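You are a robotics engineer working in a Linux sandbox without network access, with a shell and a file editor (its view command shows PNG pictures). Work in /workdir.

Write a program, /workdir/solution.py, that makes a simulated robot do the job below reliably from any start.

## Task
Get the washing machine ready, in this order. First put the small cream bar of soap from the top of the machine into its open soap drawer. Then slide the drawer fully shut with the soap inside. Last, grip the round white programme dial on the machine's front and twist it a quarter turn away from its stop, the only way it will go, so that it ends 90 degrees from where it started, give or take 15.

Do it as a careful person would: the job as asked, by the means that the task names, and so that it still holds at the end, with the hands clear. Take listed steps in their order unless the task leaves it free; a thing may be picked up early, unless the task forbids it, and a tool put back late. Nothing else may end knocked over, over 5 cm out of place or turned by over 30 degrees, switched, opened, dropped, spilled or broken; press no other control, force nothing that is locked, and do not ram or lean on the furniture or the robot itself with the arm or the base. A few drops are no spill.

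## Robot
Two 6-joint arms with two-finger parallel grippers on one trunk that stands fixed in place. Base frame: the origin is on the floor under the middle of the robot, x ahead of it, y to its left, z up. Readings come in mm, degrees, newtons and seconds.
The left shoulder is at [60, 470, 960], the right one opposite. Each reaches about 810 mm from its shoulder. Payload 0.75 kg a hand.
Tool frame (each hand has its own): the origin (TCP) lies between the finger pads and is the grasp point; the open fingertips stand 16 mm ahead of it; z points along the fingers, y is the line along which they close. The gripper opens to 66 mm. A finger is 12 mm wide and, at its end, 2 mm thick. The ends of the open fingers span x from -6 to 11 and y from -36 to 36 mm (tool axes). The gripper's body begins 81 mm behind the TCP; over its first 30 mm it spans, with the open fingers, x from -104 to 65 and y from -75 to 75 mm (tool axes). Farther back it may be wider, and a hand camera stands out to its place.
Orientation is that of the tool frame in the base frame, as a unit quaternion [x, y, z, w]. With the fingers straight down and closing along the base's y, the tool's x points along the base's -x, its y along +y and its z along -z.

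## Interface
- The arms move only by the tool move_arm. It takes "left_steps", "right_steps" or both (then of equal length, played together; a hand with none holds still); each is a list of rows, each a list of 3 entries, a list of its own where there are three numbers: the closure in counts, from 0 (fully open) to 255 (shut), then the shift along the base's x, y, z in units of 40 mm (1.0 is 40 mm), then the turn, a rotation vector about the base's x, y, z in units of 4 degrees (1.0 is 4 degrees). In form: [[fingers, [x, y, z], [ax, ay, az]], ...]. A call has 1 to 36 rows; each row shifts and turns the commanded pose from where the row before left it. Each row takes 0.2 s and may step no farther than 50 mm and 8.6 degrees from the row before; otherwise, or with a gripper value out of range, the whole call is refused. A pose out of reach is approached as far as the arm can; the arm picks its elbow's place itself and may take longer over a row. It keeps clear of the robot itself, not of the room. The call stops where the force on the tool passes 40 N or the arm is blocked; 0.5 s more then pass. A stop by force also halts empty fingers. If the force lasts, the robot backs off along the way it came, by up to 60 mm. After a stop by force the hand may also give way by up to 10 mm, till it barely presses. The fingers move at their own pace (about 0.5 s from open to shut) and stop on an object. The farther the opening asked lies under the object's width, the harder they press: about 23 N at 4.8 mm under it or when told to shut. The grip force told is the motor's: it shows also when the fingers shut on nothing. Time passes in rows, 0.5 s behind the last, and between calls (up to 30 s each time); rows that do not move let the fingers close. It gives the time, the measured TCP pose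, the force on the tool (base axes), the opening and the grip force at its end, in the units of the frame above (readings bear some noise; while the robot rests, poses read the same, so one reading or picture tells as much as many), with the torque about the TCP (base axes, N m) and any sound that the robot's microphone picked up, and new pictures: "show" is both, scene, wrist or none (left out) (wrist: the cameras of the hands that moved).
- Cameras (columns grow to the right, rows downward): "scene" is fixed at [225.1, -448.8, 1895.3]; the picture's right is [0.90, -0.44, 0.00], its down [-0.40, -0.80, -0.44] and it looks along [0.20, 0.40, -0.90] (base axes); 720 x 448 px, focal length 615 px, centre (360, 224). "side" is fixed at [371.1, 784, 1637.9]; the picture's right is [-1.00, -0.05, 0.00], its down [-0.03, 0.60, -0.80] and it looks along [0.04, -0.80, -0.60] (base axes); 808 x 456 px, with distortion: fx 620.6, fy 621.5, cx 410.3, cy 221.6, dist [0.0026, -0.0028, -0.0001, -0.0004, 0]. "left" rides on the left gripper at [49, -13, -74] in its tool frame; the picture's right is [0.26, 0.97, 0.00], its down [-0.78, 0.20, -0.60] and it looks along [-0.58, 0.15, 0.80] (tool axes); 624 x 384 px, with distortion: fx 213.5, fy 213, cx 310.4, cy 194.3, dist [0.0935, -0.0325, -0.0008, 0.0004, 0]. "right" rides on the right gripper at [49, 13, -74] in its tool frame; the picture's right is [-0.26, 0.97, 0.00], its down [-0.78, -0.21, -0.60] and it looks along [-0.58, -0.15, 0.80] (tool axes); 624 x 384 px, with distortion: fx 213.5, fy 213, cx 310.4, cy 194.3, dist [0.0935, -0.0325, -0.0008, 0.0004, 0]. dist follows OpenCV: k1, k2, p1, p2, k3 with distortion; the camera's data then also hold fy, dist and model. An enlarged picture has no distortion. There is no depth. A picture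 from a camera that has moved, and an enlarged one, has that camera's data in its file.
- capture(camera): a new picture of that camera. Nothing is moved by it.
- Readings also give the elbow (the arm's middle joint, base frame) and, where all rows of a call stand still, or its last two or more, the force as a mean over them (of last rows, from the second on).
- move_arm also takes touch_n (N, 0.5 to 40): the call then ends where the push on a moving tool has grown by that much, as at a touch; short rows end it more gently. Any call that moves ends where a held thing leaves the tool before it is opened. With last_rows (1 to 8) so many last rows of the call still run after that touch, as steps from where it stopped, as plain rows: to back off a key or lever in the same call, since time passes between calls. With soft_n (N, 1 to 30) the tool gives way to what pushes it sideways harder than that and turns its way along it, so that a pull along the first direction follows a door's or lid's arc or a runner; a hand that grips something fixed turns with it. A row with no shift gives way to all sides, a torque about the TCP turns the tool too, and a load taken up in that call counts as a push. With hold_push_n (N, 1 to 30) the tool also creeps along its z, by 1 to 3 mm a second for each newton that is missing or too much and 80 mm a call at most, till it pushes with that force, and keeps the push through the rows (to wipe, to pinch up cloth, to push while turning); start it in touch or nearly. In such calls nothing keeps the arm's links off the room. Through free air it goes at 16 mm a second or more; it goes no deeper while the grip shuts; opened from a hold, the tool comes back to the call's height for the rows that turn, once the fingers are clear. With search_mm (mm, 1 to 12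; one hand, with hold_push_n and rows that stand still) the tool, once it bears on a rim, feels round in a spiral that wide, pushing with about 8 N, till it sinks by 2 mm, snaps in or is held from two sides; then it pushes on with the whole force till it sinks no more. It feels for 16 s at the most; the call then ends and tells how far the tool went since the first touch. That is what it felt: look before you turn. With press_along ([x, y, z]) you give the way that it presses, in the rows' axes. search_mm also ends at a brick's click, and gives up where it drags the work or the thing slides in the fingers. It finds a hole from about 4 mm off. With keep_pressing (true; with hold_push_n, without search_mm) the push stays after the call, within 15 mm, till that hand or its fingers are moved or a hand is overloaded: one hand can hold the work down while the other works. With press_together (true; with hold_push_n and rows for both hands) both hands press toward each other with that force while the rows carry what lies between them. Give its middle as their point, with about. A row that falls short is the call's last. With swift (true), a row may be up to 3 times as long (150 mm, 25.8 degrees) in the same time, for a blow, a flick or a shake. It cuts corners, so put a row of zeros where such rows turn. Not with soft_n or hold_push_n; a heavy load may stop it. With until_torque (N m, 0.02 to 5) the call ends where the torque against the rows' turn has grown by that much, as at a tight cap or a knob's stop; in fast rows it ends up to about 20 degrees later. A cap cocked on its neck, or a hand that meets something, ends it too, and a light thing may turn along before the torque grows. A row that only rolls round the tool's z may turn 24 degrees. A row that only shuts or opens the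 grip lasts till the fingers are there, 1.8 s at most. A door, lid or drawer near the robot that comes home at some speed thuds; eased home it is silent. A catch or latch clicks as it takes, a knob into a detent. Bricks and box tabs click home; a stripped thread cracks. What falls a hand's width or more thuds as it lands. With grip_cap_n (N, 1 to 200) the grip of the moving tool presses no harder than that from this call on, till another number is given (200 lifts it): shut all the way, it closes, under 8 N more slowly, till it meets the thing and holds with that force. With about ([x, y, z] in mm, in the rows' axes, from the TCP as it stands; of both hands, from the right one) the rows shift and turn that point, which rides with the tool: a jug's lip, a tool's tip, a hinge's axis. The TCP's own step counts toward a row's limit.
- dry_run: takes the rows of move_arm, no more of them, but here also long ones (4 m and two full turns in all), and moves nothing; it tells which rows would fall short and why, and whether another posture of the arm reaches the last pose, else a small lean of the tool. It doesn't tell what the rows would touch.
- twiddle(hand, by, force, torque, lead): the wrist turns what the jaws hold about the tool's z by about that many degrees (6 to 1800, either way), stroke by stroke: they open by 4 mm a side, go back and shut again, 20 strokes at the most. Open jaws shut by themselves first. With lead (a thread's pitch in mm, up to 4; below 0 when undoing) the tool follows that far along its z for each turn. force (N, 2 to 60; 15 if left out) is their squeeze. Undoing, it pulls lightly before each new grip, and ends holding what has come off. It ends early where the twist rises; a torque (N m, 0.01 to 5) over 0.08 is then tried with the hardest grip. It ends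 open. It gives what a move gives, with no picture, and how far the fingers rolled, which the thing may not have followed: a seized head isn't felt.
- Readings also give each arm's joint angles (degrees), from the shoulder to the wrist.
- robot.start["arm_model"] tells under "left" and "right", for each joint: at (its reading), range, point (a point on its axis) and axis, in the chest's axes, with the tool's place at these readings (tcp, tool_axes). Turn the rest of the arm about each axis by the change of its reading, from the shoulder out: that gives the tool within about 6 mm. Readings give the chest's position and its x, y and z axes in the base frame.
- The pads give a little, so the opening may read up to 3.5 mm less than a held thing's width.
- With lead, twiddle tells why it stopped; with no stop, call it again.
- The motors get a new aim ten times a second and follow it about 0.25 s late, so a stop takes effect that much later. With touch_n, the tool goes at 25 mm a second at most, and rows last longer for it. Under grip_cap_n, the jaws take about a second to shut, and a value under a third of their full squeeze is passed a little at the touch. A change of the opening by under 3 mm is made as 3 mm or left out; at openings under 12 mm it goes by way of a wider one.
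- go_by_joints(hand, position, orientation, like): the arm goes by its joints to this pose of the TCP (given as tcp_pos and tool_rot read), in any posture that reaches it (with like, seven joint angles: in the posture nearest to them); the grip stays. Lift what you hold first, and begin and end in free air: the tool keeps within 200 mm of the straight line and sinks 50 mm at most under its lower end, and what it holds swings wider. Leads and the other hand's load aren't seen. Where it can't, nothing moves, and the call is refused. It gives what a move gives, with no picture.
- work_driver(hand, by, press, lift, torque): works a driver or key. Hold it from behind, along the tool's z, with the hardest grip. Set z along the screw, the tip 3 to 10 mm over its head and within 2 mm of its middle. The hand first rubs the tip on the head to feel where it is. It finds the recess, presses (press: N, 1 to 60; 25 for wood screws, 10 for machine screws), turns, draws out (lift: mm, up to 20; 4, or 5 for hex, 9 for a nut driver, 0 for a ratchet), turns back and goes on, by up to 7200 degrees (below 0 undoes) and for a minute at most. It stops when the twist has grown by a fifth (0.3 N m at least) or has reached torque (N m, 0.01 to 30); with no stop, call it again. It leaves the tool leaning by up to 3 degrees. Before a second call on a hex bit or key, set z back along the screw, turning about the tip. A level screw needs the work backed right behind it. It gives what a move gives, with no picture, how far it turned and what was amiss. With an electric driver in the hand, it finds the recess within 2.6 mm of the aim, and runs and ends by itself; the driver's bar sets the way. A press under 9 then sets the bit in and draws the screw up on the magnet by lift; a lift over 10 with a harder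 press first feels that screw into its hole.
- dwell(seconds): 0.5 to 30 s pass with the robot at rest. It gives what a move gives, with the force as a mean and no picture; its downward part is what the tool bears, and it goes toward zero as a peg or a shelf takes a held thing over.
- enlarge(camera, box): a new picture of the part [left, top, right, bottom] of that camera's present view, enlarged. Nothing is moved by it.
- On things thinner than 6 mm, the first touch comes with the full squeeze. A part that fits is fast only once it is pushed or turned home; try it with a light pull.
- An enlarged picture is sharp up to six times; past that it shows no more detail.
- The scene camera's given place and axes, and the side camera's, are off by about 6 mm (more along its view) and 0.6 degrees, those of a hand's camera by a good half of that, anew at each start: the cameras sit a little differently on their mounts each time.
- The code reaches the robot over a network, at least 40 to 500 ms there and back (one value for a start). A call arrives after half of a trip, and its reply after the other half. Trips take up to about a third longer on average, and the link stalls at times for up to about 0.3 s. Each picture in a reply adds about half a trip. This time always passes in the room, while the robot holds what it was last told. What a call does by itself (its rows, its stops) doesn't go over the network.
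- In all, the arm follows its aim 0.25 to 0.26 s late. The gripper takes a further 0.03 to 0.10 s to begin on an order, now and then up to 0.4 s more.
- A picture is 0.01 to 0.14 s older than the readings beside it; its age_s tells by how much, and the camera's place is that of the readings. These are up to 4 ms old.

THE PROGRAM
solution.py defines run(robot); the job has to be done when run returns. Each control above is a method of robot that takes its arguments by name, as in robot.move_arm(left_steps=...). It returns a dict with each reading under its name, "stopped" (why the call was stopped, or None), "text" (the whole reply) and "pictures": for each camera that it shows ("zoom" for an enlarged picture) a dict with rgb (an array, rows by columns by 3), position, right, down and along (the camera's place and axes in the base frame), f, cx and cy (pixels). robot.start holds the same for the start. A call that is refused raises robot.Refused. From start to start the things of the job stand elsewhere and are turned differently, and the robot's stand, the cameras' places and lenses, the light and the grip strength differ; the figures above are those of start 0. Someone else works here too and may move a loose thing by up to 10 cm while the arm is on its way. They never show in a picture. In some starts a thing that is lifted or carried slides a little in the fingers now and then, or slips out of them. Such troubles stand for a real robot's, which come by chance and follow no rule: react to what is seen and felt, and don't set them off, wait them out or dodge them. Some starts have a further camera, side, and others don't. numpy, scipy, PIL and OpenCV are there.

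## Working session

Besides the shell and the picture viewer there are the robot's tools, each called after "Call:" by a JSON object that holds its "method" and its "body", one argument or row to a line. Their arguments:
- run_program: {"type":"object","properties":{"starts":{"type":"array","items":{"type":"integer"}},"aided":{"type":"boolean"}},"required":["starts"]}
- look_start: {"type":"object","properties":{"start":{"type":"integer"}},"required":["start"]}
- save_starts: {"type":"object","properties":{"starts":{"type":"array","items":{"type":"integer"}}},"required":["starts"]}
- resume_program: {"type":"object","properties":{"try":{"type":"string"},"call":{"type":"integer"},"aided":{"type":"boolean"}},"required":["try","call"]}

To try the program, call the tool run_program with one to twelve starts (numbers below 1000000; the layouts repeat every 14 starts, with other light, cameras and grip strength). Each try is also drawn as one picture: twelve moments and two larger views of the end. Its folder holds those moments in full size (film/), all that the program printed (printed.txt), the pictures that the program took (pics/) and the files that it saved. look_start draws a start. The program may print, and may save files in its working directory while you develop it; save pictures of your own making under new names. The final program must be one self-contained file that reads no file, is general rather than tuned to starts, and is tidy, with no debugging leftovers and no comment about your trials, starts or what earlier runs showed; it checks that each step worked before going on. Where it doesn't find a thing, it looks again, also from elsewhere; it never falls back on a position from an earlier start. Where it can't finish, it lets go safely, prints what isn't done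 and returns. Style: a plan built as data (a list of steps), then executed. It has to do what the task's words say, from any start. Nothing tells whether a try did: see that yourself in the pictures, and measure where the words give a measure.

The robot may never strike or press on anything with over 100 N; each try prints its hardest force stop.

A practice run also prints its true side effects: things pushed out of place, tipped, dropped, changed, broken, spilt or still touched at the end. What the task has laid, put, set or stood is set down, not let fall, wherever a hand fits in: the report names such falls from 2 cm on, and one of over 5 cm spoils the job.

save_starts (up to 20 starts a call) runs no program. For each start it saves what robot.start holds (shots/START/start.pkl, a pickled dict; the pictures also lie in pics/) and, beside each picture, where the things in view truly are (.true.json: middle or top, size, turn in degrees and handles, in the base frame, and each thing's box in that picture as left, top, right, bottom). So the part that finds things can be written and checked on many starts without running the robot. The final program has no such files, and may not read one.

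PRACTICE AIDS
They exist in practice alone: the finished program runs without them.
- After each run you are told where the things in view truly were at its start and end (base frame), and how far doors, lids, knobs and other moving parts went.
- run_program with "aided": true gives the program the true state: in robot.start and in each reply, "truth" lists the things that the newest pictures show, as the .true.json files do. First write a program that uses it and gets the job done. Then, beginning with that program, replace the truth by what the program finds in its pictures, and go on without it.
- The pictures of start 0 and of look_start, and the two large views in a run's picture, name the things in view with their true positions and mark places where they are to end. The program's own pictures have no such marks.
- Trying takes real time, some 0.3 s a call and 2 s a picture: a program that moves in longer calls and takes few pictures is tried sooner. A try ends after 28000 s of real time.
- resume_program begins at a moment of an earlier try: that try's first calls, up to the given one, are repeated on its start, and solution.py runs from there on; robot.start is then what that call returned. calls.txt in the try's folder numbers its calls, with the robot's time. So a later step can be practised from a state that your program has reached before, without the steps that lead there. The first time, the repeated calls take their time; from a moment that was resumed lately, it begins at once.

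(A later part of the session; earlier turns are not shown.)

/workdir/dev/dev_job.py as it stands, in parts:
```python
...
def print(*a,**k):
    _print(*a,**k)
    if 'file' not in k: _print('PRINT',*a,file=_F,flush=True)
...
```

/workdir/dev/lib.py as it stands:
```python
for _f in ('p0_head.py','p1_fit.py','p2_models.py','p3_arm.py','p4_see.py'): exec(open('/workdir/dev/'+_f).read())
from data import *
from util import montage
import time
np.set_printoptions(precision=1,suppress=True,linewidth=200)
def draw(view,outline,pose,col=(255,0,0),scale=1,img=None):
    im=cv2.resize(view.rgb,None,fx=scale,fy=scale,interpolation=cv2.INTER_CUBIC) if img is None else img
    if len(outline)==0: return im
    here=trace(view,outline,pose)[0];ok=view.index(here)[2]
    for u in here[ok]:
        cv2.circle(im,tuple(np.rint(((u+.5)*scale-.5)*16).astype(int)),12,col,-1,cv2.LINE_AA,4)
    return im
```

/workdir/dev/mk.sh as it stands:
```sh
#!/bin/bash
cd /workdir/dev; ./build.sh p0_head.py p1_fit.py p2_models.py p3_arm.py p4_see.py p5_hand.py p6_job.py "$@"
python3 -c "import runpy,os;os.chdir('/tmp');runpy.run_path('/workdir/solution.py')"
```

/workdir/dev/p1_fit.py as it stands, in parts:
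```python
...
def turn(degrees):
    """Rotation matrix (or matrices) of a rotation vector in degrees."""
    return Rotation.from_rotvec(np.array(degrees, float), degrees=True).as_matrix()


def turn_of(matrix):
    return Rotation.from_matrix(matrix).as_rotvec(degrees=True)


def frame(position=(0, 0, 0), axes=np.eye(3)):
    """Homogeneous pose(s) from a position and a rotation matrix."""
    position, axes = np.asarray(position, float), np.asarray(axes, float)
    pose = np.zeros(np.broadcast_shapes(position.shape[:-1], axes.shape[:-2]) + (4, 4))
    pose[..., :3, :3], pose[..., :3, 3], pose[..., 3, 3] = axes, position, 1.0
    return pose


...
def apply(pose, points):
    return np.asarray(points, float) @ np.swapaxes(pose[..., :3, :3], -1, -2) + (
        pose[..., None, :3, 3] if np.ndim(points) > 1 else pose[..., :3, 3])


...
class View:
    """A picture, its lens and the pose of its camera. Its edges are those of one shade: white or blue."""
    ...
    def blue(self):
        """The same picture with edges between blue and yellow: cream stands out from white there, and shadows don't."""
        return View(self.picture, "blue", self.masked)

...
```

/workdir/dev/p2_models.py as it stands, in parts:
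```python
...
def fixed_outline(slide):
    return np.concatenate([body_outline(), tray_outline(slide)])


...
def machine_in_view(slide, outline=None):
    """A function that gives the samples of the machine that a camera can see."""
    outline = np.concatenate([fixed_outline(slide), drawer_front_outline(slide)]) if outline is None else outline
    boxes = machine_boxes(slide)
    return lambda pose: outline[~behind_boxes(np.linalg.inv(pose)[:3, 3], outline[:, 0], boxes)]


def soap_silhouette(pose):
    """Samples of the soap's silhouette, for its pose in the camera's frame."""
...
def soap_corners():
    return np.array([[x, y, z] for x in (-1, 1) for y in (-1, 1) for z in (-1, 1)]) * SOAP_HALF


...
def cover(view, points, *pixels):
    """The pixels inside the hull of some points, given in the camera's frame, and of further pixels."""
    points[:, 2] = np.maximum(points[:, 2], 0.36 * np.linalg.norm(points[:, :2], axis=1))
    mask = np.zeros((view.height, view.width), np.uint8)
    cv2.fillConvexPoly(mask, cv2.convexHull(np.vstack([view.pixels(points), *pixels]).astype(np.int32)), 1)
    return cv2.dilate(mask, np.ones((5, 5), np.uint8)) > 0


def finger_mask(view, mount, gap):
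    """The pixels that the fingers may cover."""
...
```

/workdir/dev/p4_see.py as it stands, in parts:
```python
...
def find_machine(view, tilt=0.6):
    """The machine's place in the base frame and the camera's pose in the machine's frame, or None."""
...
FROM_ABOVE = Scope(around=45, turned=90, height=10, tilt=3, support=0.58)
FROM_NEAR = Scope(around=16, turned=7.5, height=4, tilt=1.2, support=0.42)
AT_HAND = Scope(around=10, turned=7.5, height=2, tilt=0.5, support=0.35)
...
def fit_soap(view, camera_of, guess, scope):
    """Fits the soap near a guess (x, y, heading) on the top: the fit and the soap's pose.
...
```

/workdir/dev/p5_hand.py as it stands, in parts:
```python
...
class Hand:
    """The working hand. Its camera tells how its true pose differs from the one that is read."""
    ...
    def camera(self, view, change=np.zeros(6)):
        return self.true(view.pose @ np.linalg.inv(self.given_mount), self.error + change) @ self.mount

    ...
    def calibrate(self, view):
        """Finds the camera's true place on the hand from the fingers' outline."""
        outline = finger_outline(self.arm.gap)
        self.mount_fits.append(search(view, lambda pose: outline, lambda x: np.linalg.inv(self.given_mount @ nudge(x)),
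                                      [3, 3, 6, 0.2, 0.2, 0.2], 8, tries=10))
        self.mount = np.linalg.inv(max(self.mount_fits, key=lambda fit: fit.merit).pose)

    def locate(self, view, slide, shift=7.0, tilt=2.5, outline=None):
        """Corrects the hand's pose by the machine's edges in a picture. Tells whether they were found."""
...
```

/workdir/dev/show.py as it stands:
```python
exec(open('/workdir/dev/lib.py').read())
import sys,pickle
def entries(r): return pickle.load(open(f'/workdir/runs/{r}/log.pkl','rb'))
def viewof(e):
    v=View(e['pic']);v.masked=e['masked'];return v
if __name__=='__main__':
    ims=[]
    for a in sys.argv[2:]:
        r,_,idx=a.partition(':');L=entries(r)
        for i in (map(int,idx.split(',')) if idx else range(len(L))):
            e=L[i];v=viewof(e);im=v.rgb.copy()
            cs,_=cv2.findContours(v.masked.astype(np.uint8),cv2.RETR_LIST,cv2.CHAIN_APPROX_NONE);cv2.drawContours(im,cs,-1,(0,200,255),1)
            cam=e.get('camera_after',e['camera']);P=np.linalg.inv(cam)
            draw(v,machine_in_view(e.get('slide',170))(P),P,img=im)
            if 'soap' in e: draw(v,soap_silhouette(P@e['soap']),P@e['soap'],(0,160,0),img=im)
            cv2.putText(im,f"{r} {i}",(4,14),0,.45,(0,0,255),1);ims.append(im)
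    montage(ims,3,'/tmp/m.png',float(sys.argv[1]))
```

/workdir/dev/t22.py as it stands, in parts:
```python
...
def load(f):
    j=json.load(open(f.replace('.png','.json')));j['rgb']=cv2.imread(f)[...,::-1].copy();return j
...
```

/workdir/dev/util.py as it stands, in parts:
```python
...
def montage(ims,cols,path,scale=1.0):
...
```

View /tmp/m.png

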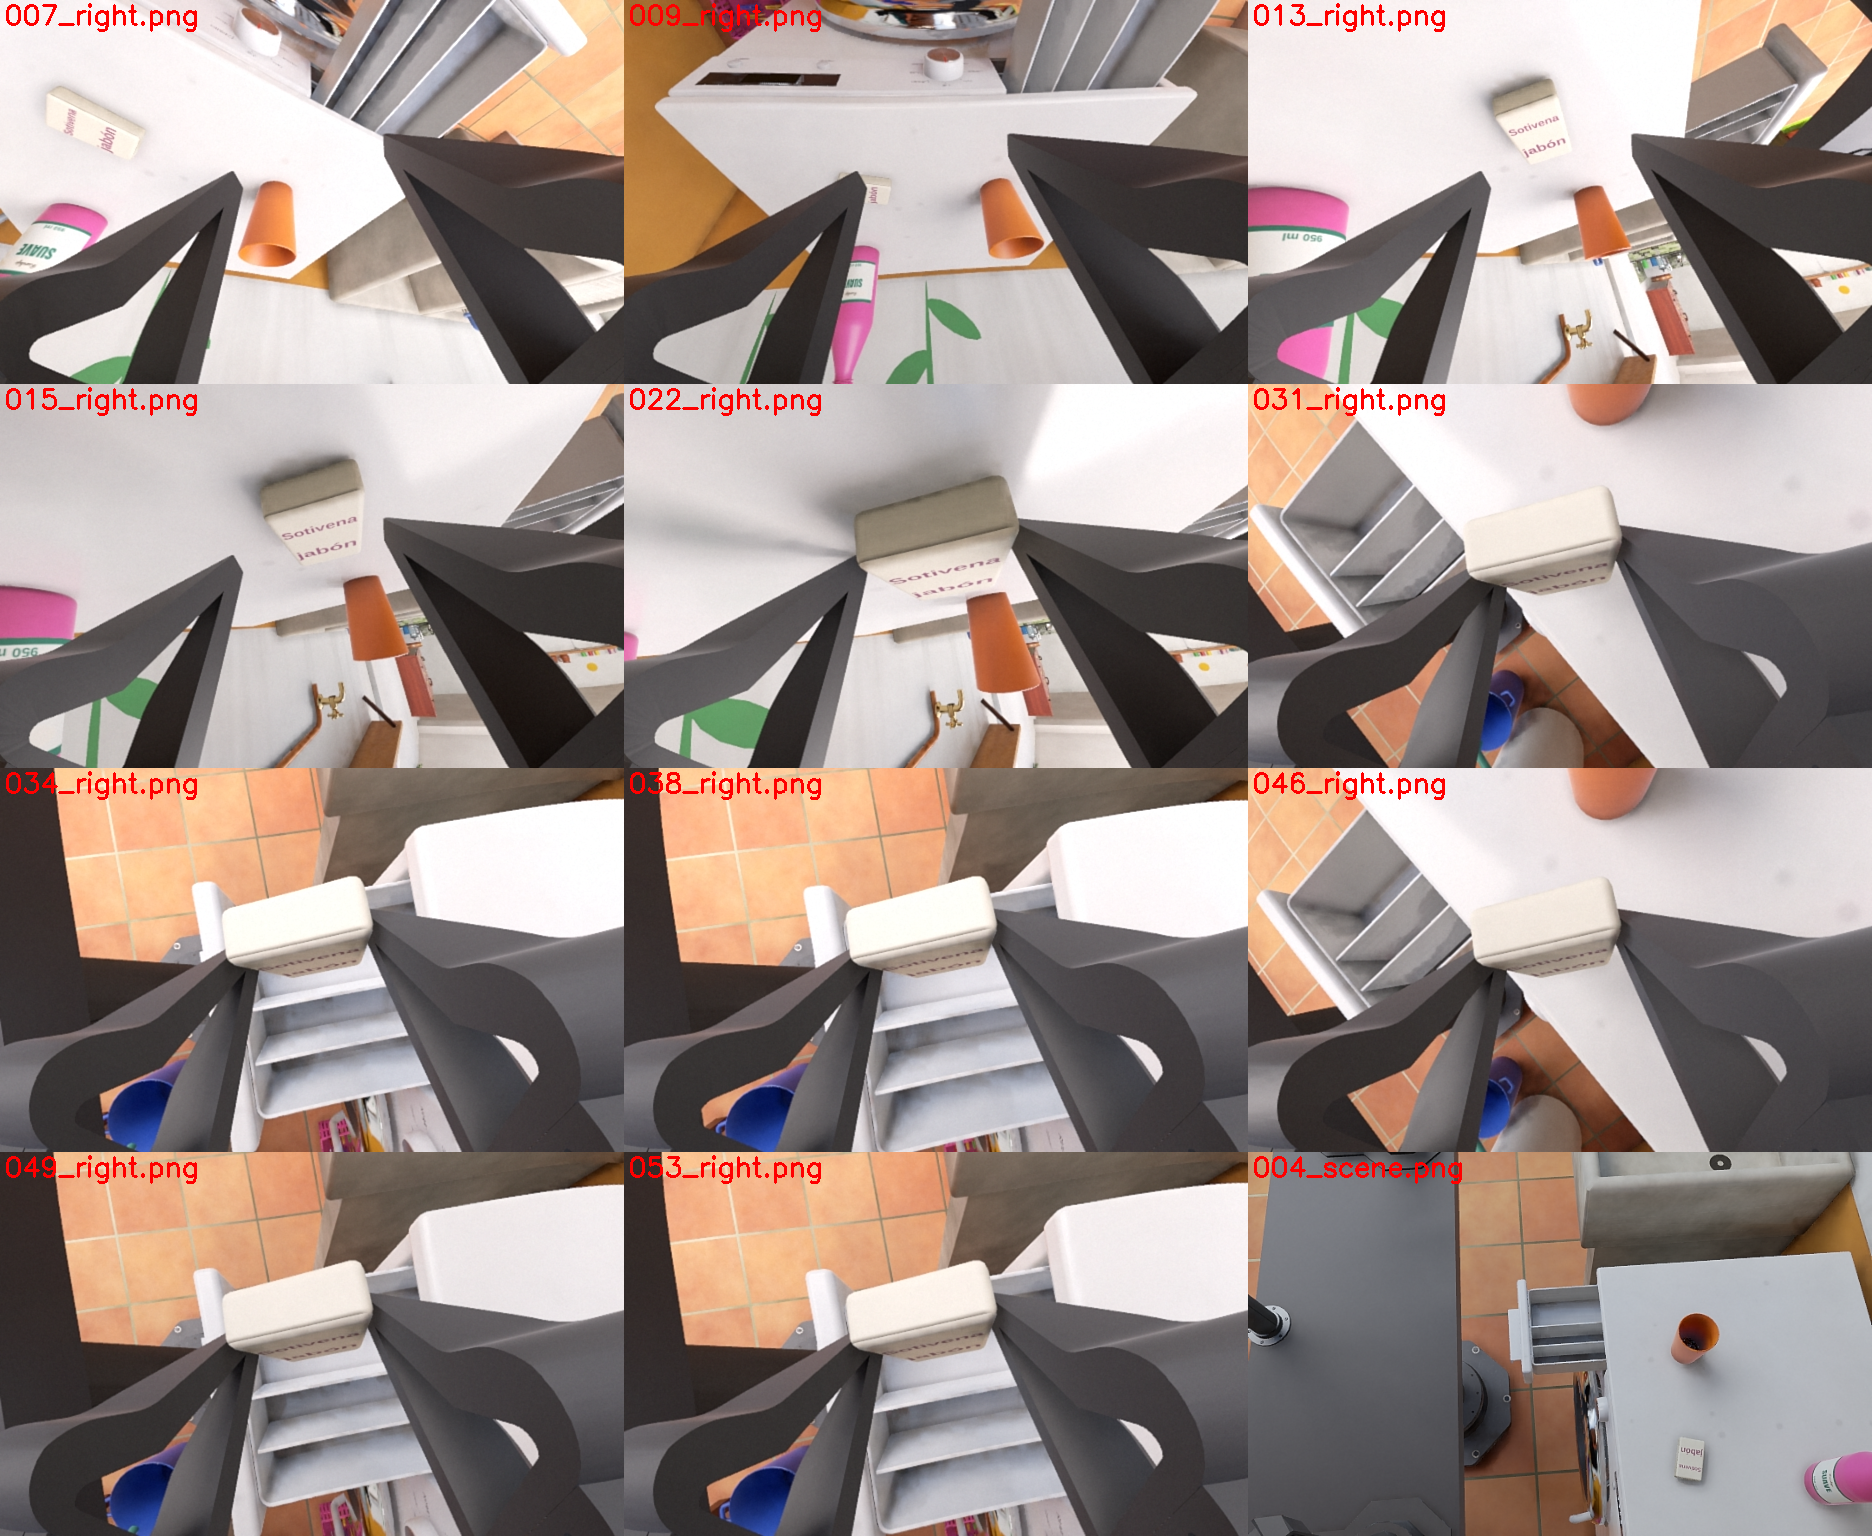

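Call:
{"method": "run_program", "body": {
  "starts": [4015],
  "aided": true
}}

```text
start 4015: the program ran to its end; ended at 180 s after 98 calls; force stops 0; side effects: none; picture: runs/046_start4015/film.png
truly, at the start (base frame, mm): guest soap middle [609.0, -338.0, 860.0], turned 165.0 degrees; washing machine soap drawer middle [387.0, -34.0, 770.0], slid to 170.0 (shut 0.0, open 200.0); washing machine program dial middle [466.0, -215.0, 776.0], turned to 0.0 degrees (shut 0.0, open 315.0); washing powder cup middle [635.0, -122.0, 905.0], turned -90.0 degrees
truly, at the end (base frame, mm): guest soap middle [564.0, 10.0, 751.0], turned 0.0 degrees; washing machine soap drawer middle [557.0, -34.0, 770.0], slid to -0.0 (shut 0.0, open 200.0); washing machine program dial middle [466.0, -215.0, 776.0], turned to 90.7 degrees (shut 0.0, open 315.0); washing machine power button middle [474.0, -370.0, 760.0], slid to -0.0 (shut 0.0, open 2.0); washing powder cup middle [635.0, -122.0, 905.0], turned -90.0 degrees; washing machine start button middle [474.0, -475.0, 760.0], slid to -0.0 (shut 0.0, open 2.0)
truly, parts that move: washing machine soap drawer slides from 0 (shut) to 200 (open) mm: 170 at the start, -0 to 170 on the way, -0 at the end; washing machine program dial turns from 0 (shut) to 315 (open) degrees: 0 at the start, 0 to 92.7 on the way, 90.7 at the end; washing machine power button slides from 0 (shut) to 2 (open) mm: -0 at the start, -0 to -0 on the way, -0 at the end; washing machine start button slides from 0 (shut) to 2 (open) mm: -0 at the start, -0 to -0 on the way, -0 at the end; washing machine door turns from 0 (shut) to 130 (open) degrees: 0 at the start, 0 to 0 on the way, 0 at the end
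take the soap: the soap is no longer seen where it lay
The soap is in the drawer, the drawer is shut and the dial is turned.
```

```bash
cd /workdir/dev && ./mk.sh; grep -v "inch\|reply\|^  drive" ../runs/046_start4015/dev.txt | cut -c1-170; cat ../runs/045_start4015/pics/034_right.json; head -40 ../runs/045_start4015/calls.txt | cut -c1-150; ls ../runs/045_start4015
```

```text
== find the washing machine
  find_slide 170.0
  obstacles [[161.0, 93.0, 39.0], [433.0, -182.0, 52.0]]
== see what stands on it
look 0 look_round/attempt hand [ -57.1   38.  1022.2] gap 66.1 mount [ 0.1 -0.1  4.3]
  locate True [ 6.   5.  -1.5 -2.6 -1.9 -2.4] sup 0.92 n 263
  obstacles [[164.0, 94.0, 39.0], [368.0, -186.0, 52.0]]
== take the soap
look 1 find_soap/take_soap hand [ -60.5  -31.  1026.8] gap 66.1 mount [ 0.1 -0.1  4.3]
  locate True [ 6.4  4.  -0.  -2.8 -1.6 -2.2] sup 0.87 n 254
  spot None lastfit 0.43 n 66 true (array([ 133., -123.,  860.]), 75.0, 0)
  spot (array([ 132.7, -124.3]), np.float64(75.2), array([0., 0., 0.])) lastfit 0.30 n 88 true (array([ 133., -123.,  860.]), 75.0, 0)
  touch take pitch 36 skew 0 d 567 rel 61 st 523 room 119
look 2 see_soap_again/close_in hand [ 111.2 -192.8  960.5] gap 66.1 mount [ 0.1 -0.1  4.3]
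  spot (array([ 151.9, -123.2]), np.float64(75.4), array([-0.6, -3.4,  1.6])) lastfit 0.69 n 77 true (array([ 133., -123.,  860.]), 75.0, 0)
  touch take pitch 36 skew 0 d 586 rel 62 st 538 room 102
look 3 see_soap_again/close_in hand [ 142.7 -167.1  908.9] gap 66.1 mount [ 0.1 -0.2  4.3]
  spot None lastfit 0.00 n 67 true (array([  42., -151.,  860.]), 69.0, 0)
look 4 see_soap_again/close_in hand [ 142.7 -167.1  908.9] gap 66.1 mount [ 0.1 -0.2  4.3]
  spot None lastfit 0.00 n 67 true (array([  42., -151.,  860.]), 69.0, 0)
look 5 see_soap_again/close_in hand [ 142.7 -167.1  908.9] gap 66.1 mount [ 0.1 -0.2  4.3]
  spot None lastfit 0.00 n 67 true (array([  42., -151.,  860.]), 69.0, 0)
PRINT take the soap: the soap is no longer seen where it lay
== FAILED take the soap
== back off
== take the soap
look 6 find_soap/take_soap hand [ -59.4  -27.  1026.1] gap 66.1 mount [ 0.1 -0.2  4.3]
  locate True [ 6.1  4.5 -0.8 -2.7 -1.2 -2.1] sup 0.89 n 255
  spot (array([  43.2, -152.4]), np.float64(69.4), array([ 0.6, -0.1, -0.2])) lastfit 0.43 n 72 true (array([  42., -151.,  860.]), 69.0, 0)
  touch take pitch 36 skew 0 d 473 rel 56 st 422 room 172
look 7 see_soap_again/close_in hand [  15.3 -222.1  967.4] gap 66.1 mount [ 0.1 -0.2  4.3]
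  spot (array([  57.1, -151.7]), np.float64(68.3), array([-8.4, -0. ,  1.9])) lastfit 0.86 n 73 true (array([  42., -151.,  860.]), 69.0, 0)
  touch take pitch 36 skew 0 d 487 rel 55 st 429 room 166
look 8 see_soap_again/close_in hand [  40.2 -192.2  911.3] gap 66.1 mount [ 0.1 -0.2  4.3]
  spot (array([  55.2, -152.9]), np.float64(67.8), array([1.9, 0.2, 0.4])) lastfit 0.79 n 69 true (array([  42., -151.,  860.]), 69.0, 0)
look 9 see_soap_again/close_in hand [  48.9 -169.3  872. ] gap 66.1 mount [ 0.1 -0.2  4.3]
  spot (array([  54.3, -153.5]), np.float64(68.2), array([ 0.8, -0. ,  0. ])) lastfit 0.81 n 58 true (array([  42., -151.,  860.]), 69.0, 0)
  grip [-6.1  0.  19.8] ang 53.8 gap 47.1 32.8
== put the soap into the drawer
look 10 see_hold/g hand [ 60.3   8.4 938.5] gap 47.1 mount [ 0.1 -0.2  4.3]
  hold [-6.1  0.  19.8] sup 0.81 ang 53.8 soap est [ 63.4  12.6 918.7] true (array([ 60.,  18., 918.]), 60.0, 74)
look 11 see_hold/g hand [-84.2 203.8 915. ] gap 47.1 mount [ 0.1 -0.2  4.3]
  hold [-6.1  0.  19.8] sup 0.59 ang 53.8 soap est [-80.5 209.8 895.7] true (array([-86., 218., 896.]), -88.0, 76)
  locate True [-0.7  6.6 -5.  -1.6 -0.6 -0.3] sup 0.87 n 152
look 12 see_hold/g hand [-87.9 215.9 893.8] gap 47.1 mount [ 0.1 -0.2  4.3]
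  hold [-3.7  0.1 23.4] sup 0.64 ang 48.6 soap est [-84.1 225.8 872.4] true (array([-83., 227., 873.]), -90.0, 75)
  locate True [-0.5  6.5 -4.8 -1.4 -0.7 -0.4] sup 0.85 n 134
look 13 see_hold/g hand [-82.6 215.8 842.6] gap 47.1 mount [ 0.1 -0.2  4.3]
  hold [-3.7  0.3 22.2] sup 0.84 ang 47.2 soap est [-78.5 223.  821.7] true (array([-77., 225., 822.]), -90.0, 69)
  locate True [ 0.3  7.3 -3.5 -1.3 -0.8 -0.5] sup 0.76 n 123
look 14 soap_in_drawer/stow_soap hand [-84.2 215.3 900. ] gap 66.1 mount [ 0.1 -0.2  4.3]
  locate True [ 0.7  6.4 -4.5 -1.6 -0.8 -0.7] sup 0.85 n 166
  find_slide 170.0
  drawer True 170.0 true 170.0 (array([-82., 225., 751.]), -90.0, 0)
  tray True
== shut the drawer
look 15 shut_drawer/attempt hand [-201.1  139.9  889.5] gap 66.1 mount [ 0.1 -0.2  4.3]
  locate True [ 7.7  7.3 -0.1 -1.5 -2.8 -1.2] sup 0.73 n 287
look 16 shut_drawer/attempt hand [-70.3  56.9 932. ] gap 66.1 mount [ 0.1 -0.2  4.3]
  locate True [ 4.9  8.4 -1.1 -1.7 -1.7 -1.1] sup 0.76 n 108
  find_slide 1.0
  drawer True 1.0 true -0.0 (array([ 88., 225., 751.]), -90.0, 0)
== turn the dial a quarter turn
look 17 turn_dial/attempt hand [-76.4   2.2 805. ] gap 66.1 mount [ 0.1 -0.2  4.3]
  locate True [-1.1 22.4  1.2  2.5 -1.9  2.2] sup 0.72 n 145
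look 18 see_dial/turn_dial hand [-51.5   3.  774.3] gap 66.1 mount [ 0.1 -0.2  4.3]
  locate True [-0.5 26.4 -0.3  3.  -0.7  2.9] sup 0.77 n 111
  dial -0.6229861113747006 true 0.0
look 19 see_dial/turn_dial hand [-52.4   1.7 777.4] gap 65.7 mount [ 0.1 -0.2  4.3]
  locate True [-0.4 26.5 -0.5  3.2 -0.6  3.1] sup 0.74 n 111
  dial 92.94253080993303 true 90.7
== take the hand away
PRINT The soap is in the drawer, the drawer is shut and the dial is turned.
{"position": [383.8, -19.3, 1008.4], "right": [0.9807, -0.1897, 0.0478], "down": [-0.1858, -0.9796, -0.0767], "along": [0.0614, 0.0663, -0.996], "f": 213.5, "cx": 310.4, "cy": 194.3, "fy": 213.0, "dist": [0.0935, -0.0325, -0.0008, 0.0004, 0], "model": "radial", "age_s": 0.034}1 4.9 s move_arm
2 6.3 s move_arm
3 6.4 s capture
4 13.2 s move_arm
5 13.3 s capture
6 16.1 s move_arm
7 16.2 s capture
8 18.2 s capture
9 24.1 s move_arm
10 24.2 s capture
11 27.9 s move_arm
12 28.0 s capture
13 31.4 s move_arm
14 32.6 s move_arm
15 33.9 s move_arm
16 35.2 s move_arm
17 36.2 s move_arm
18 36.4 s capture
19 38.3 s move_arm
20 39.3 s move_arm
21 41.1 s move_arm
22 45.0 s move_arm
23 51.0 s move_arm
24 51.2 s capture
25 52.1 s move_arm
26 55.7 s move_arm
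27 55.8 s capture
28 56.7 s move_arm
29 58.9 s move_arm
30 59.1 s capture
31 60.0 s move_arm
32 63.9 s move_arm
33 69.0 s move_arm
34 75.0 s move_arm
35 75.2 s capture
36 76.1 s move_arm
37 79.9 s move_arm
38 80.0 s capture
39 80.9 s move_arm
40 83.1 s move_arm
calls.txt
film
film.png
pics
printed.txt
solution.py
```

```bash
cd /workdir/dev && cat > t31.py <<'E'
exec(open('show.py').read().split("if __name__")[0])
exec(open('p5_hand.py').read())
import json
D='/workdir/runs/045_start4015/pics/'
def pic(n):
    p=json.load(open(D+n+'.json'));p['rgb']=cv2.imread(D+n+'.png')[...,::-1];return p
E0=entries('046_start4015')[0]
class A: gap=66.1
h=Hand.__new__(Hand);h.arm=A();h.error=np.zeros(6);h.given_mount=E0['given'];h.mount=h.given_mount;h.mount_fits=[]
v=View(pic('004_scene'));h.machine,cam=find_machine(v)
def look(n,gap=66.1):
    A.gap=gap;v=View(pic(n+'_right'))
    if len(h.mount_fits)<4 and gap>63:h.calibrate(View(v.picture))
    v.masked=finger_mask(v,h.mount,gap);return v
_s=search;last=[0]
def search(*a,**k):
    last[0]=_s(*a,**k);return last[0]
def loc(v,*a):
    r=h.locate(v,170,*a);print('locate',r,h.error,'fit',last[0].x,'sup %.2f n %d'%(last[0].support,last[0].count))
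loc(look('007'),12,3);loc(look('009'),12,3);anchor=h.error.copy()
guess=np.array([132.7,-124.3,75.2])
for n,sc in (('013',FROM_ABOVE),('015',FROM_NEAR),('022',AT_HAND)):
    v=look(n);f,s=fit_soap(v,lambda x:h.camera(v,x),guess,sc);h.error=h.error+f.x
    guess=np.r_[s[:2,3],turn_of(s[:3,:3])[2]];print(n,guess,f.x,'%.2f'%f.support,h.error)
drift=h.error.copy()
hold=entries('046_start4015')[11];hold=np.linalg.inv(hold['hand'])@hold['soap']
def held(n):
    v=look(n,47.1);v.masked=v.masked|cover(v,apply(np.linalg.inv(h.mount)@hold,soap_corners()));return v
if __name__=='__main__':
  for name,e in (('drift',drift),('anchor',anchor)):
    for n,a in (('034',(10,3)),('038',(5,1.5)),('049',(10,3))):
        h.error=e.copy();print(name,n,end=' ');loc(held(n),*a)
E
python3 t31.py
```

```text
locate True [ 6.   5.1 -1.5 -2.6 -1.9 -2.4] fit [ 6.   5.1 -1.5 -2.6 -1.9 -2.4] sup 0.91 n 259
locate True [ 6.4  4.2 -0.  -2.8 -1.6 -2.2] fit [ 0.4 -0.9  1.4 -0.2  0.3  0.2] sup 0.88 n 255
013 [ 148.6 -122.2   73.3] [ 0.   0.  -0.1 -2.8  3.7  0. ] 0.81 [ 6.4  4.2 -0.2 -5.6  2.1 -2.2]
015 [ 148.9 -121.8   74.8] [ 0.   0.  -2.1 -0.3  0.1  0. ] 0.76 [ 6.4  4.2 -2.3 -5.9  2.2 -2.2]
022 [ 150.1 -120.6   74.5] [ 0.   0.  -2.  -0.1  0.   0. ] 0.70 [ 6.4  4.2 -4.3 -6.1  2.2 -2.2]
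drift 034 locate False [ 6.4  4.2 -4.3 -6.1  2.2 -2.2] fit [-2.1 16.3 12.7 -4.  -1.   2.3] sup 0.35 n 168
drift 038 locate False [ 6.4  4.2 -4.3 -6.1  2.2 -2.2] fit [-0.8  6.4 13.3 -1.3 -0.7  1.6] sup 0.38 n 141
drift 049 locate False [ 6.4  4.2 -4.3 -6.1  2.2 -2.2] fit [-2.4 15.1 13.7 -3.9 -1.5  2.1] sup 0.39 n 164
anchor 034 locate True [-1.8  7.6 -5.2 -1.4 -0.4 -0. ] fit [-8.2  3.4 -5.2  1.3  1.2  2.2] sup 0.85 n 132
anchor 038 locate False [ 6.4  4.2 -0.  -2.8 -1.6 -2.2] fit [-7.7  1.3 12.4 -1.9 -0.6  0.9] sup 0.33 n 145
anchor 049 locate True [-1.6  7.5 -5.2 -1.5 -0.4 -0. ] fit [-8.1  3.4 -5.1  1.3  1.2  2.2] sup 0.85 n 128
```

```bash
cd /workdir/dev && cat > t32.py <<'E'
__name__='x'
exec(open('t31.py').read().replace("if __name__=='__main__':","if 0:"))
ims=[]
for n,guess,start in (('013',np.array([132.7,-124.3,75.2]),anchor),('013',np.array([141.7,-124.3,75.2]),anchor+[0,0,-10,0,3,0]),('015',np.array([148.6,-122.3,73.2]),drift),('015',np.array([141.7,-124.3,75.2]),anchor+[0,0,-8,0,3.5,0])):
    h.error=start.copy();v=look(n);f,s=fit_soap(v,lambda x:h.camera(v,x),guess,FROM_ABOVE if n=='013' else FROM_NEAR)
    print(n,s[:2,3],h.error+f.x,'%.2f %.1f'%(f.support,f.merit))
    ims.append(draw(v,soap_silhouette(f.pose),f.pose,scale=4)[200:850,900:1550])
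    b=np.linalg.norm(v.blue.slope,axis=2);b=np.clip(b*20,0,255).astype(np.uint8)
    if len(ims) in(2,5): ims.append(cv2.resize(np.dstack([b]*3),None,fx=4,fy=4)[200:850,900:1550])
montage(ims,3,'/tmp/m.png',.9)
E
python3 t32.py
```

```text
locate True [ 6.   5.1 -1.5 -2.6 -1.9 -2.4] fit [ 6.   5.1 -1.5 -2.6 -1.9 -2.4] sup 0.91 n 259
locate True [ 6.4  4.2 -0.  -2.8 -1.6 -2.2] fit [ 0.4 -0.9  1.4 -0.2  0.3  0.2] sup 0.88 n 255
013 [ 148.6 -122.2   73.3] [ 0.   0.  -0.1 -2.8  3.7  0. ] 0.81 [ 6.4  4.2 -0.2 -5.6  2.1 -2.2]
015 [ 148.9 -121.8   74.8] [ 0.   0.  -2.1 -0.3  0.1  0. ] 0.76 [ 6.4  4.2 -2.3 -5.9  2.2 -2.2]
022 [ 150.1 -120.6   74.5] [ 0.   0.  -2.  -0.1  0.   0. ] 0.70 [ 6.4  4.2 -4.3 -6.1  2.2 -2.2]
013 [ 148.8 -122.1] [ 6.4  4.2  0.2 -5.6  2.1 -2.2] 0.82 37.0
013 [ 144.9 -122.6] [ 6.4  4.2 -9.9 -2.7  1.7 -2.2] 0.77 34.0
015 [ 148.6 -122.1] [ 6.4  4.2 -2.7 -5.8  2.2 -2.2] 0.75 30.3
015 [ 145.6 -124.4] [ 6.4  4.2 -8.3 -3.   2.1 -2.2] 0.95 42.1
```

View /tmp/m.png

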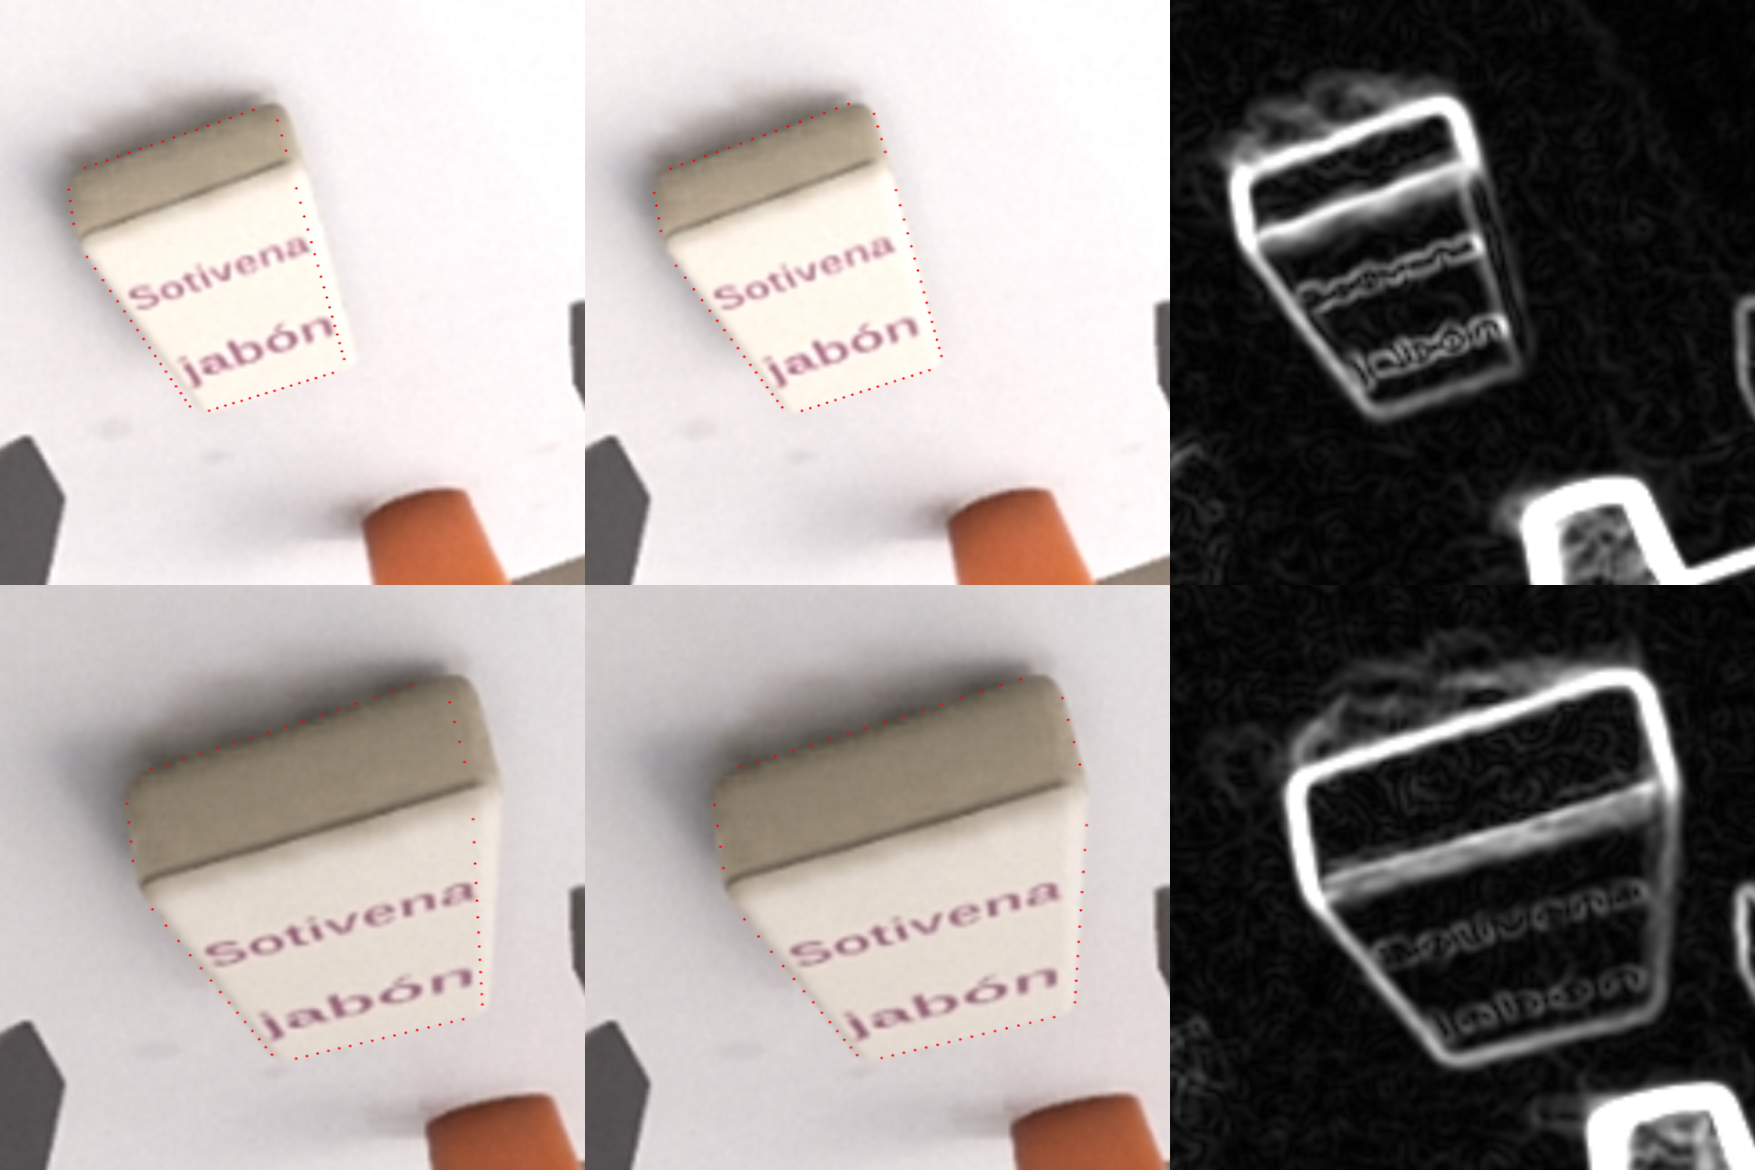

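```bash
cd /workdir/dev && cat > t33.py <<'E'
exec(open('show.py').read().split("if __name__")[0])
import glob,collections
S=collections.defaultdict(list);D=[]
for f in sorted(glob.glob('../runs/0[2-4]*/log.pkl')):
    r=f.split('/')[2];L=entries(r);anchor=np.zeros(6);k=0
    for i,e in enumerate(L):
        if 'error_after' not in e: continue
        tag=e['tag'].split('/')[0];z=e['hand'][2,3]
        if tag=='see_hold': tag+='1' if z>905 else '2' if z>865 else '3'
        if tag=='shut_drawer': tag+='1' if z<905 else '2'
        if e.get('support',0)>.5:
            S[tag].append(np.r_[e['error_after']-e['error'],e['error_after']-anchor,e['support']])
            D.append(dict(r=r,i=i,tag=tag,pic=e['pic'],masked=e['masked'],hand=e['hand'],mount=e['mount'],error=e['error'],good=e['error_after'],anchor=anchor,slide=e['slide'],support=e['support']))
            anchor=e['error_after']
for t,a in S.items():
    a=np.array(a);print('%-15s'%t,len(a),'rms',np.sqrt((a[:,:6]**2).mean(0)),'max',np.abs(a[:,:6]).max(0),'| anchor rms',np.sqrt((a[:,6:12]**2).mean(0)),'sup',np.percentile(a[:,12],[0,10,50]).round(2).tolist())
pickle.dump(D,open('loc_set.pkl','wb'));print(len(D))
E
python3 t33.py
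```

```text
look_round      32 rms [5.7 5.8 3.1 2.5 1.3 1.7] max [10.4 14.8 10.1  4.8  3.4  3.2] | anchor rms [5.7 5.8 3.1 2.5 1.3 1.7] sup [0.67, 0.77, 0.88]
find_soap       55 rms [2.8 0.9 2.9 0.7 0.9 0.2] max [6.3 3.  9.1 3.4 2.4 1.1] | anchor rms [2.8 0.9 2.2 0.4 0.8 0.2] sup [0.67, 0.71, 0.84]
see_hold1       31 rms [4.4 2.2 3.3 0.7 1.4 1. ] max [9.5 4.3 7.9 1.5 2.6 1.9] | anchor rms [4.4 2.2 4.  0.7 1.1 1. ] sup [0.53, 0.66, 0.83]
see_hold2       32 rms [1.5 0.7 0.5 0.1 0.1 0.2] max [6.3 3.1 1.8 0.3 0.4 0.9] | anchor rms [1.5 0.7 1.2 0.2 0.2 0.2] sup [0.59, 0.74, 0.78]
see_hold3       31 rms [0.5 0.6 0.7 0.2 0.2 0.2] max [1.2 1.4 1.5 0.4 0.4 0.5] | anchor rms [0.5 0.6 0.7 0.2 0.2 0.2] sup [0.66, 0.68, 0.72]
soap_in_drawer  39 rms [2.4 0.8 1.3 0.3 0.4 0.4] max [7.7 3.2 5.3 1.4 1.5 1.4] | anchor rms [2.4 0.8 0.9 0.3 0.5 0.4] sup [0.63, 0.67, 0.79]
shut_drawer1    32 rms [4.5 2.4 3.8 0.4 1.1 0.4] max [8.9 4.2 6.8 1.4 2.7 1.4] | anchor rms [4.5 2.4 3.8 0.4 1.1 0.4] sup [0.54, 0.57, 0.71]
shut_drawer2    35 rms [2.8 3.6 1.9 0.8 0.8 0.9] max [5.2 8.4 6.2 2.3 2.  2.7] | anchor rms [2.9 3.9 1.9 0.8 0.8 0.8] sup [0.62, 0.67, 0.74]
turn_dial       28 rms [4.1 9.5 6.4 2.1 1.3 1.7] max [10.6 15.9 12.   4.9  3.7  3.8] | anchor rms [4.1 9.5 6.4 2.1 1.3 1.7] sup [0.63, 0.64, 0.72]
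see_dial        62 rms [1.8 2.7 1.6 0.8 0.6 0.6] max [4.4 7.9 4.6 4.4 1.3 1.4] | anchor rms [1.9 3.3 2.3 0.7 0.6 0.6] sup [0.5, 0.55, 0.71]
377
```

```bash
cd /workdir/dev && cat > t34.py <<'E'
exec(open('show.py').read().split("if __name__")[0])
D=pickle.load(open('loc_set.pkl','rb'))
PR=dict(look_round=(12,3),find_soap=(12,3),see_hold1=(10,3),see_hold2=(5,1.5),soap_in_drawer=(8,2.5),shut_drawer1=(8,2.5),shut_drawer2=(10,3),turn_dial=(9,3),see_dial=(4,1.5))
RN=np.random.default_rng(5)
def pose_fn(e,err):
    h=e['hand'];e0=e['error']
    def f(x):
        tot=err+x
        return np.linalg.inv(frame(h[:3,3]-e0[:3]+tot[...,:3],turn(tot[...,3:])@turn(-e0[3:])@h[:3,:3])@e['mount'])
    return f
part=int(sys.argv[1]);rng=np.random.default_rng(part);R=[];t0=time.time()
for e in [e for e in D if e['tag'] in('see_hold1','turn_dial','shut_drawer2','see_dial','soap_in_drawer')][part::2]:
    if time.time()-t0>520: break
    v=viewof(e);sh,ti=PR[e['tag']];sp=np.repeat([sh,ti],3).astype(float)
    start=e['good']+rng.normal(size=6)*sp*1.0
    ol=machine_in_view(e['slide'],fixed_outline(e['slide']) if e['tag'] in('soap_in_drawer','shut_drawer2') else None)
    P=pose_fn(e,start);out={}
    def go(name,centre,gs,ps,reach):
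        f=search(v,ol,P,ps,reach,[np.vstack([centre,centre+RN.normal(size=(3000,6))*gs])],tries=12)
        d=start+f.x-e['good'];out[name]=(f.merit,f.support,np.linalg.norm(d[:3]),np.linalg.norm(d[3:]));return f
    f=go('a',0*sp,sp,sp,14)
    if f.support<0.66 or max(out['a'][2]/4,out['a'][3]/2)>1:
        go('b',0*sp,sp,sp,14);go('w1.4',0*sp,1.4*sp,1.4*sp,14);go('w2',0*sp,2*sp,2*sp,14)
        go('loc',f.x,np.array([5,5,5,2,2,2]),1.4*sp,7);go('w1.4r20',0*sp,1.4*sp,1.4*sp,22)
    R.append((e['r'],e['i'],e['tag'],e['support'],out))
pickle.dump(R,open(f't34_{part}.pkl','wb'));print(len(R))
E
export OMP_NUM_THREADS=1 OPENBLAS_NUM_THREADS=1; python3 t34.py 0 & python3 t34.py 1; wait
cat > t35.py <<'E'
import pickle,numpy as np
R=pickle.load(open('t34_0.pkl','rb'))+pickle.load(open('t34_1.pkl','rb'))
for combo in (['a'],['a','b'],['a','w1.4'],['a','w2'],['a','loc'],['a','w1.4r20'],['a','w1.4','w2'],['a','w1.4','loc'],['a','b','w1.4','w2'],['a','b','w1.4','w2','loc','w1.4r20']):
  for good in (.55,.65):
    miss=wrong=0;W=[]
    for r in R:
        best=None
        for n in combo:
            if n in r[4]: best=r[4][n] if best is None else max(best,r[4][n])
            if best[1]>good: break
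        if best[1]<=.42: miss+=1
        elif best[2]>5 or best[3]>2.5: wrong+=1;W.append((r[2][:6],round(float(best[1]),2),round(best[2]),round(best[3])))
    print(combo,good,'miss',miss,'wrong',wrong,W if len(W)<8 and good==.65 else '')
E
python3 t35.py
```

```text
97
98
['a'] 0.55 miss 13 wrong 16 
['a'] 0.65 miss 13 wrong 16 
['a', 'b'] 0.55 miss 12 wrong 15 
['a', 'b'] 0.65 miss 12 wrong 13 
['a', 'w1.4'] 0.55 miss 9 wrong 16 
['a', 'w1.4'] 0.65 miss 9 wrong 14 
['a', 'w2'] 0.55 miss 10 wrong 16 
['a', 'w2'] 0.65 miss 10 wrong 17 
['a', 'loc'] 0.55 miss 13 wrong 15 
['a', 'loc'] 0.65 miss 13 wrong 12 
['a', 'w1.4r20'] 0.55 miss 13 wrong 16 
['a', 'w1.4r20'] 0.65 miss 13 wrong 15 
['a', 'w1.4', 'w2'] 0.55 miss 8 wrong 16 
['a', 'w1.4', 'w2'] 0.65 miss 8 wrong 14 
['a', 'w1.4', 'loc'] 0.55 miss 9 wrong 15 
['a', 'w1.4', 'loc'] 0.65 miss 9 wrong 12 
['a', 'b', 'w1.4', 'w2'] 0.55 miss 8 wrong 15 
['a', 'b', 'w1.4', 'w2'] 0.65 miss 8 wrong 12 
['a', 'b', 'w1.4', 'w2', 'loc', 'w1.4r20'] 0.55 miss 8 wrong 14 
['a', 'b', 'w1.4', 'w2', 'loc', 'w1.4r20'] 0.65 miss 8 wrong 12 
```

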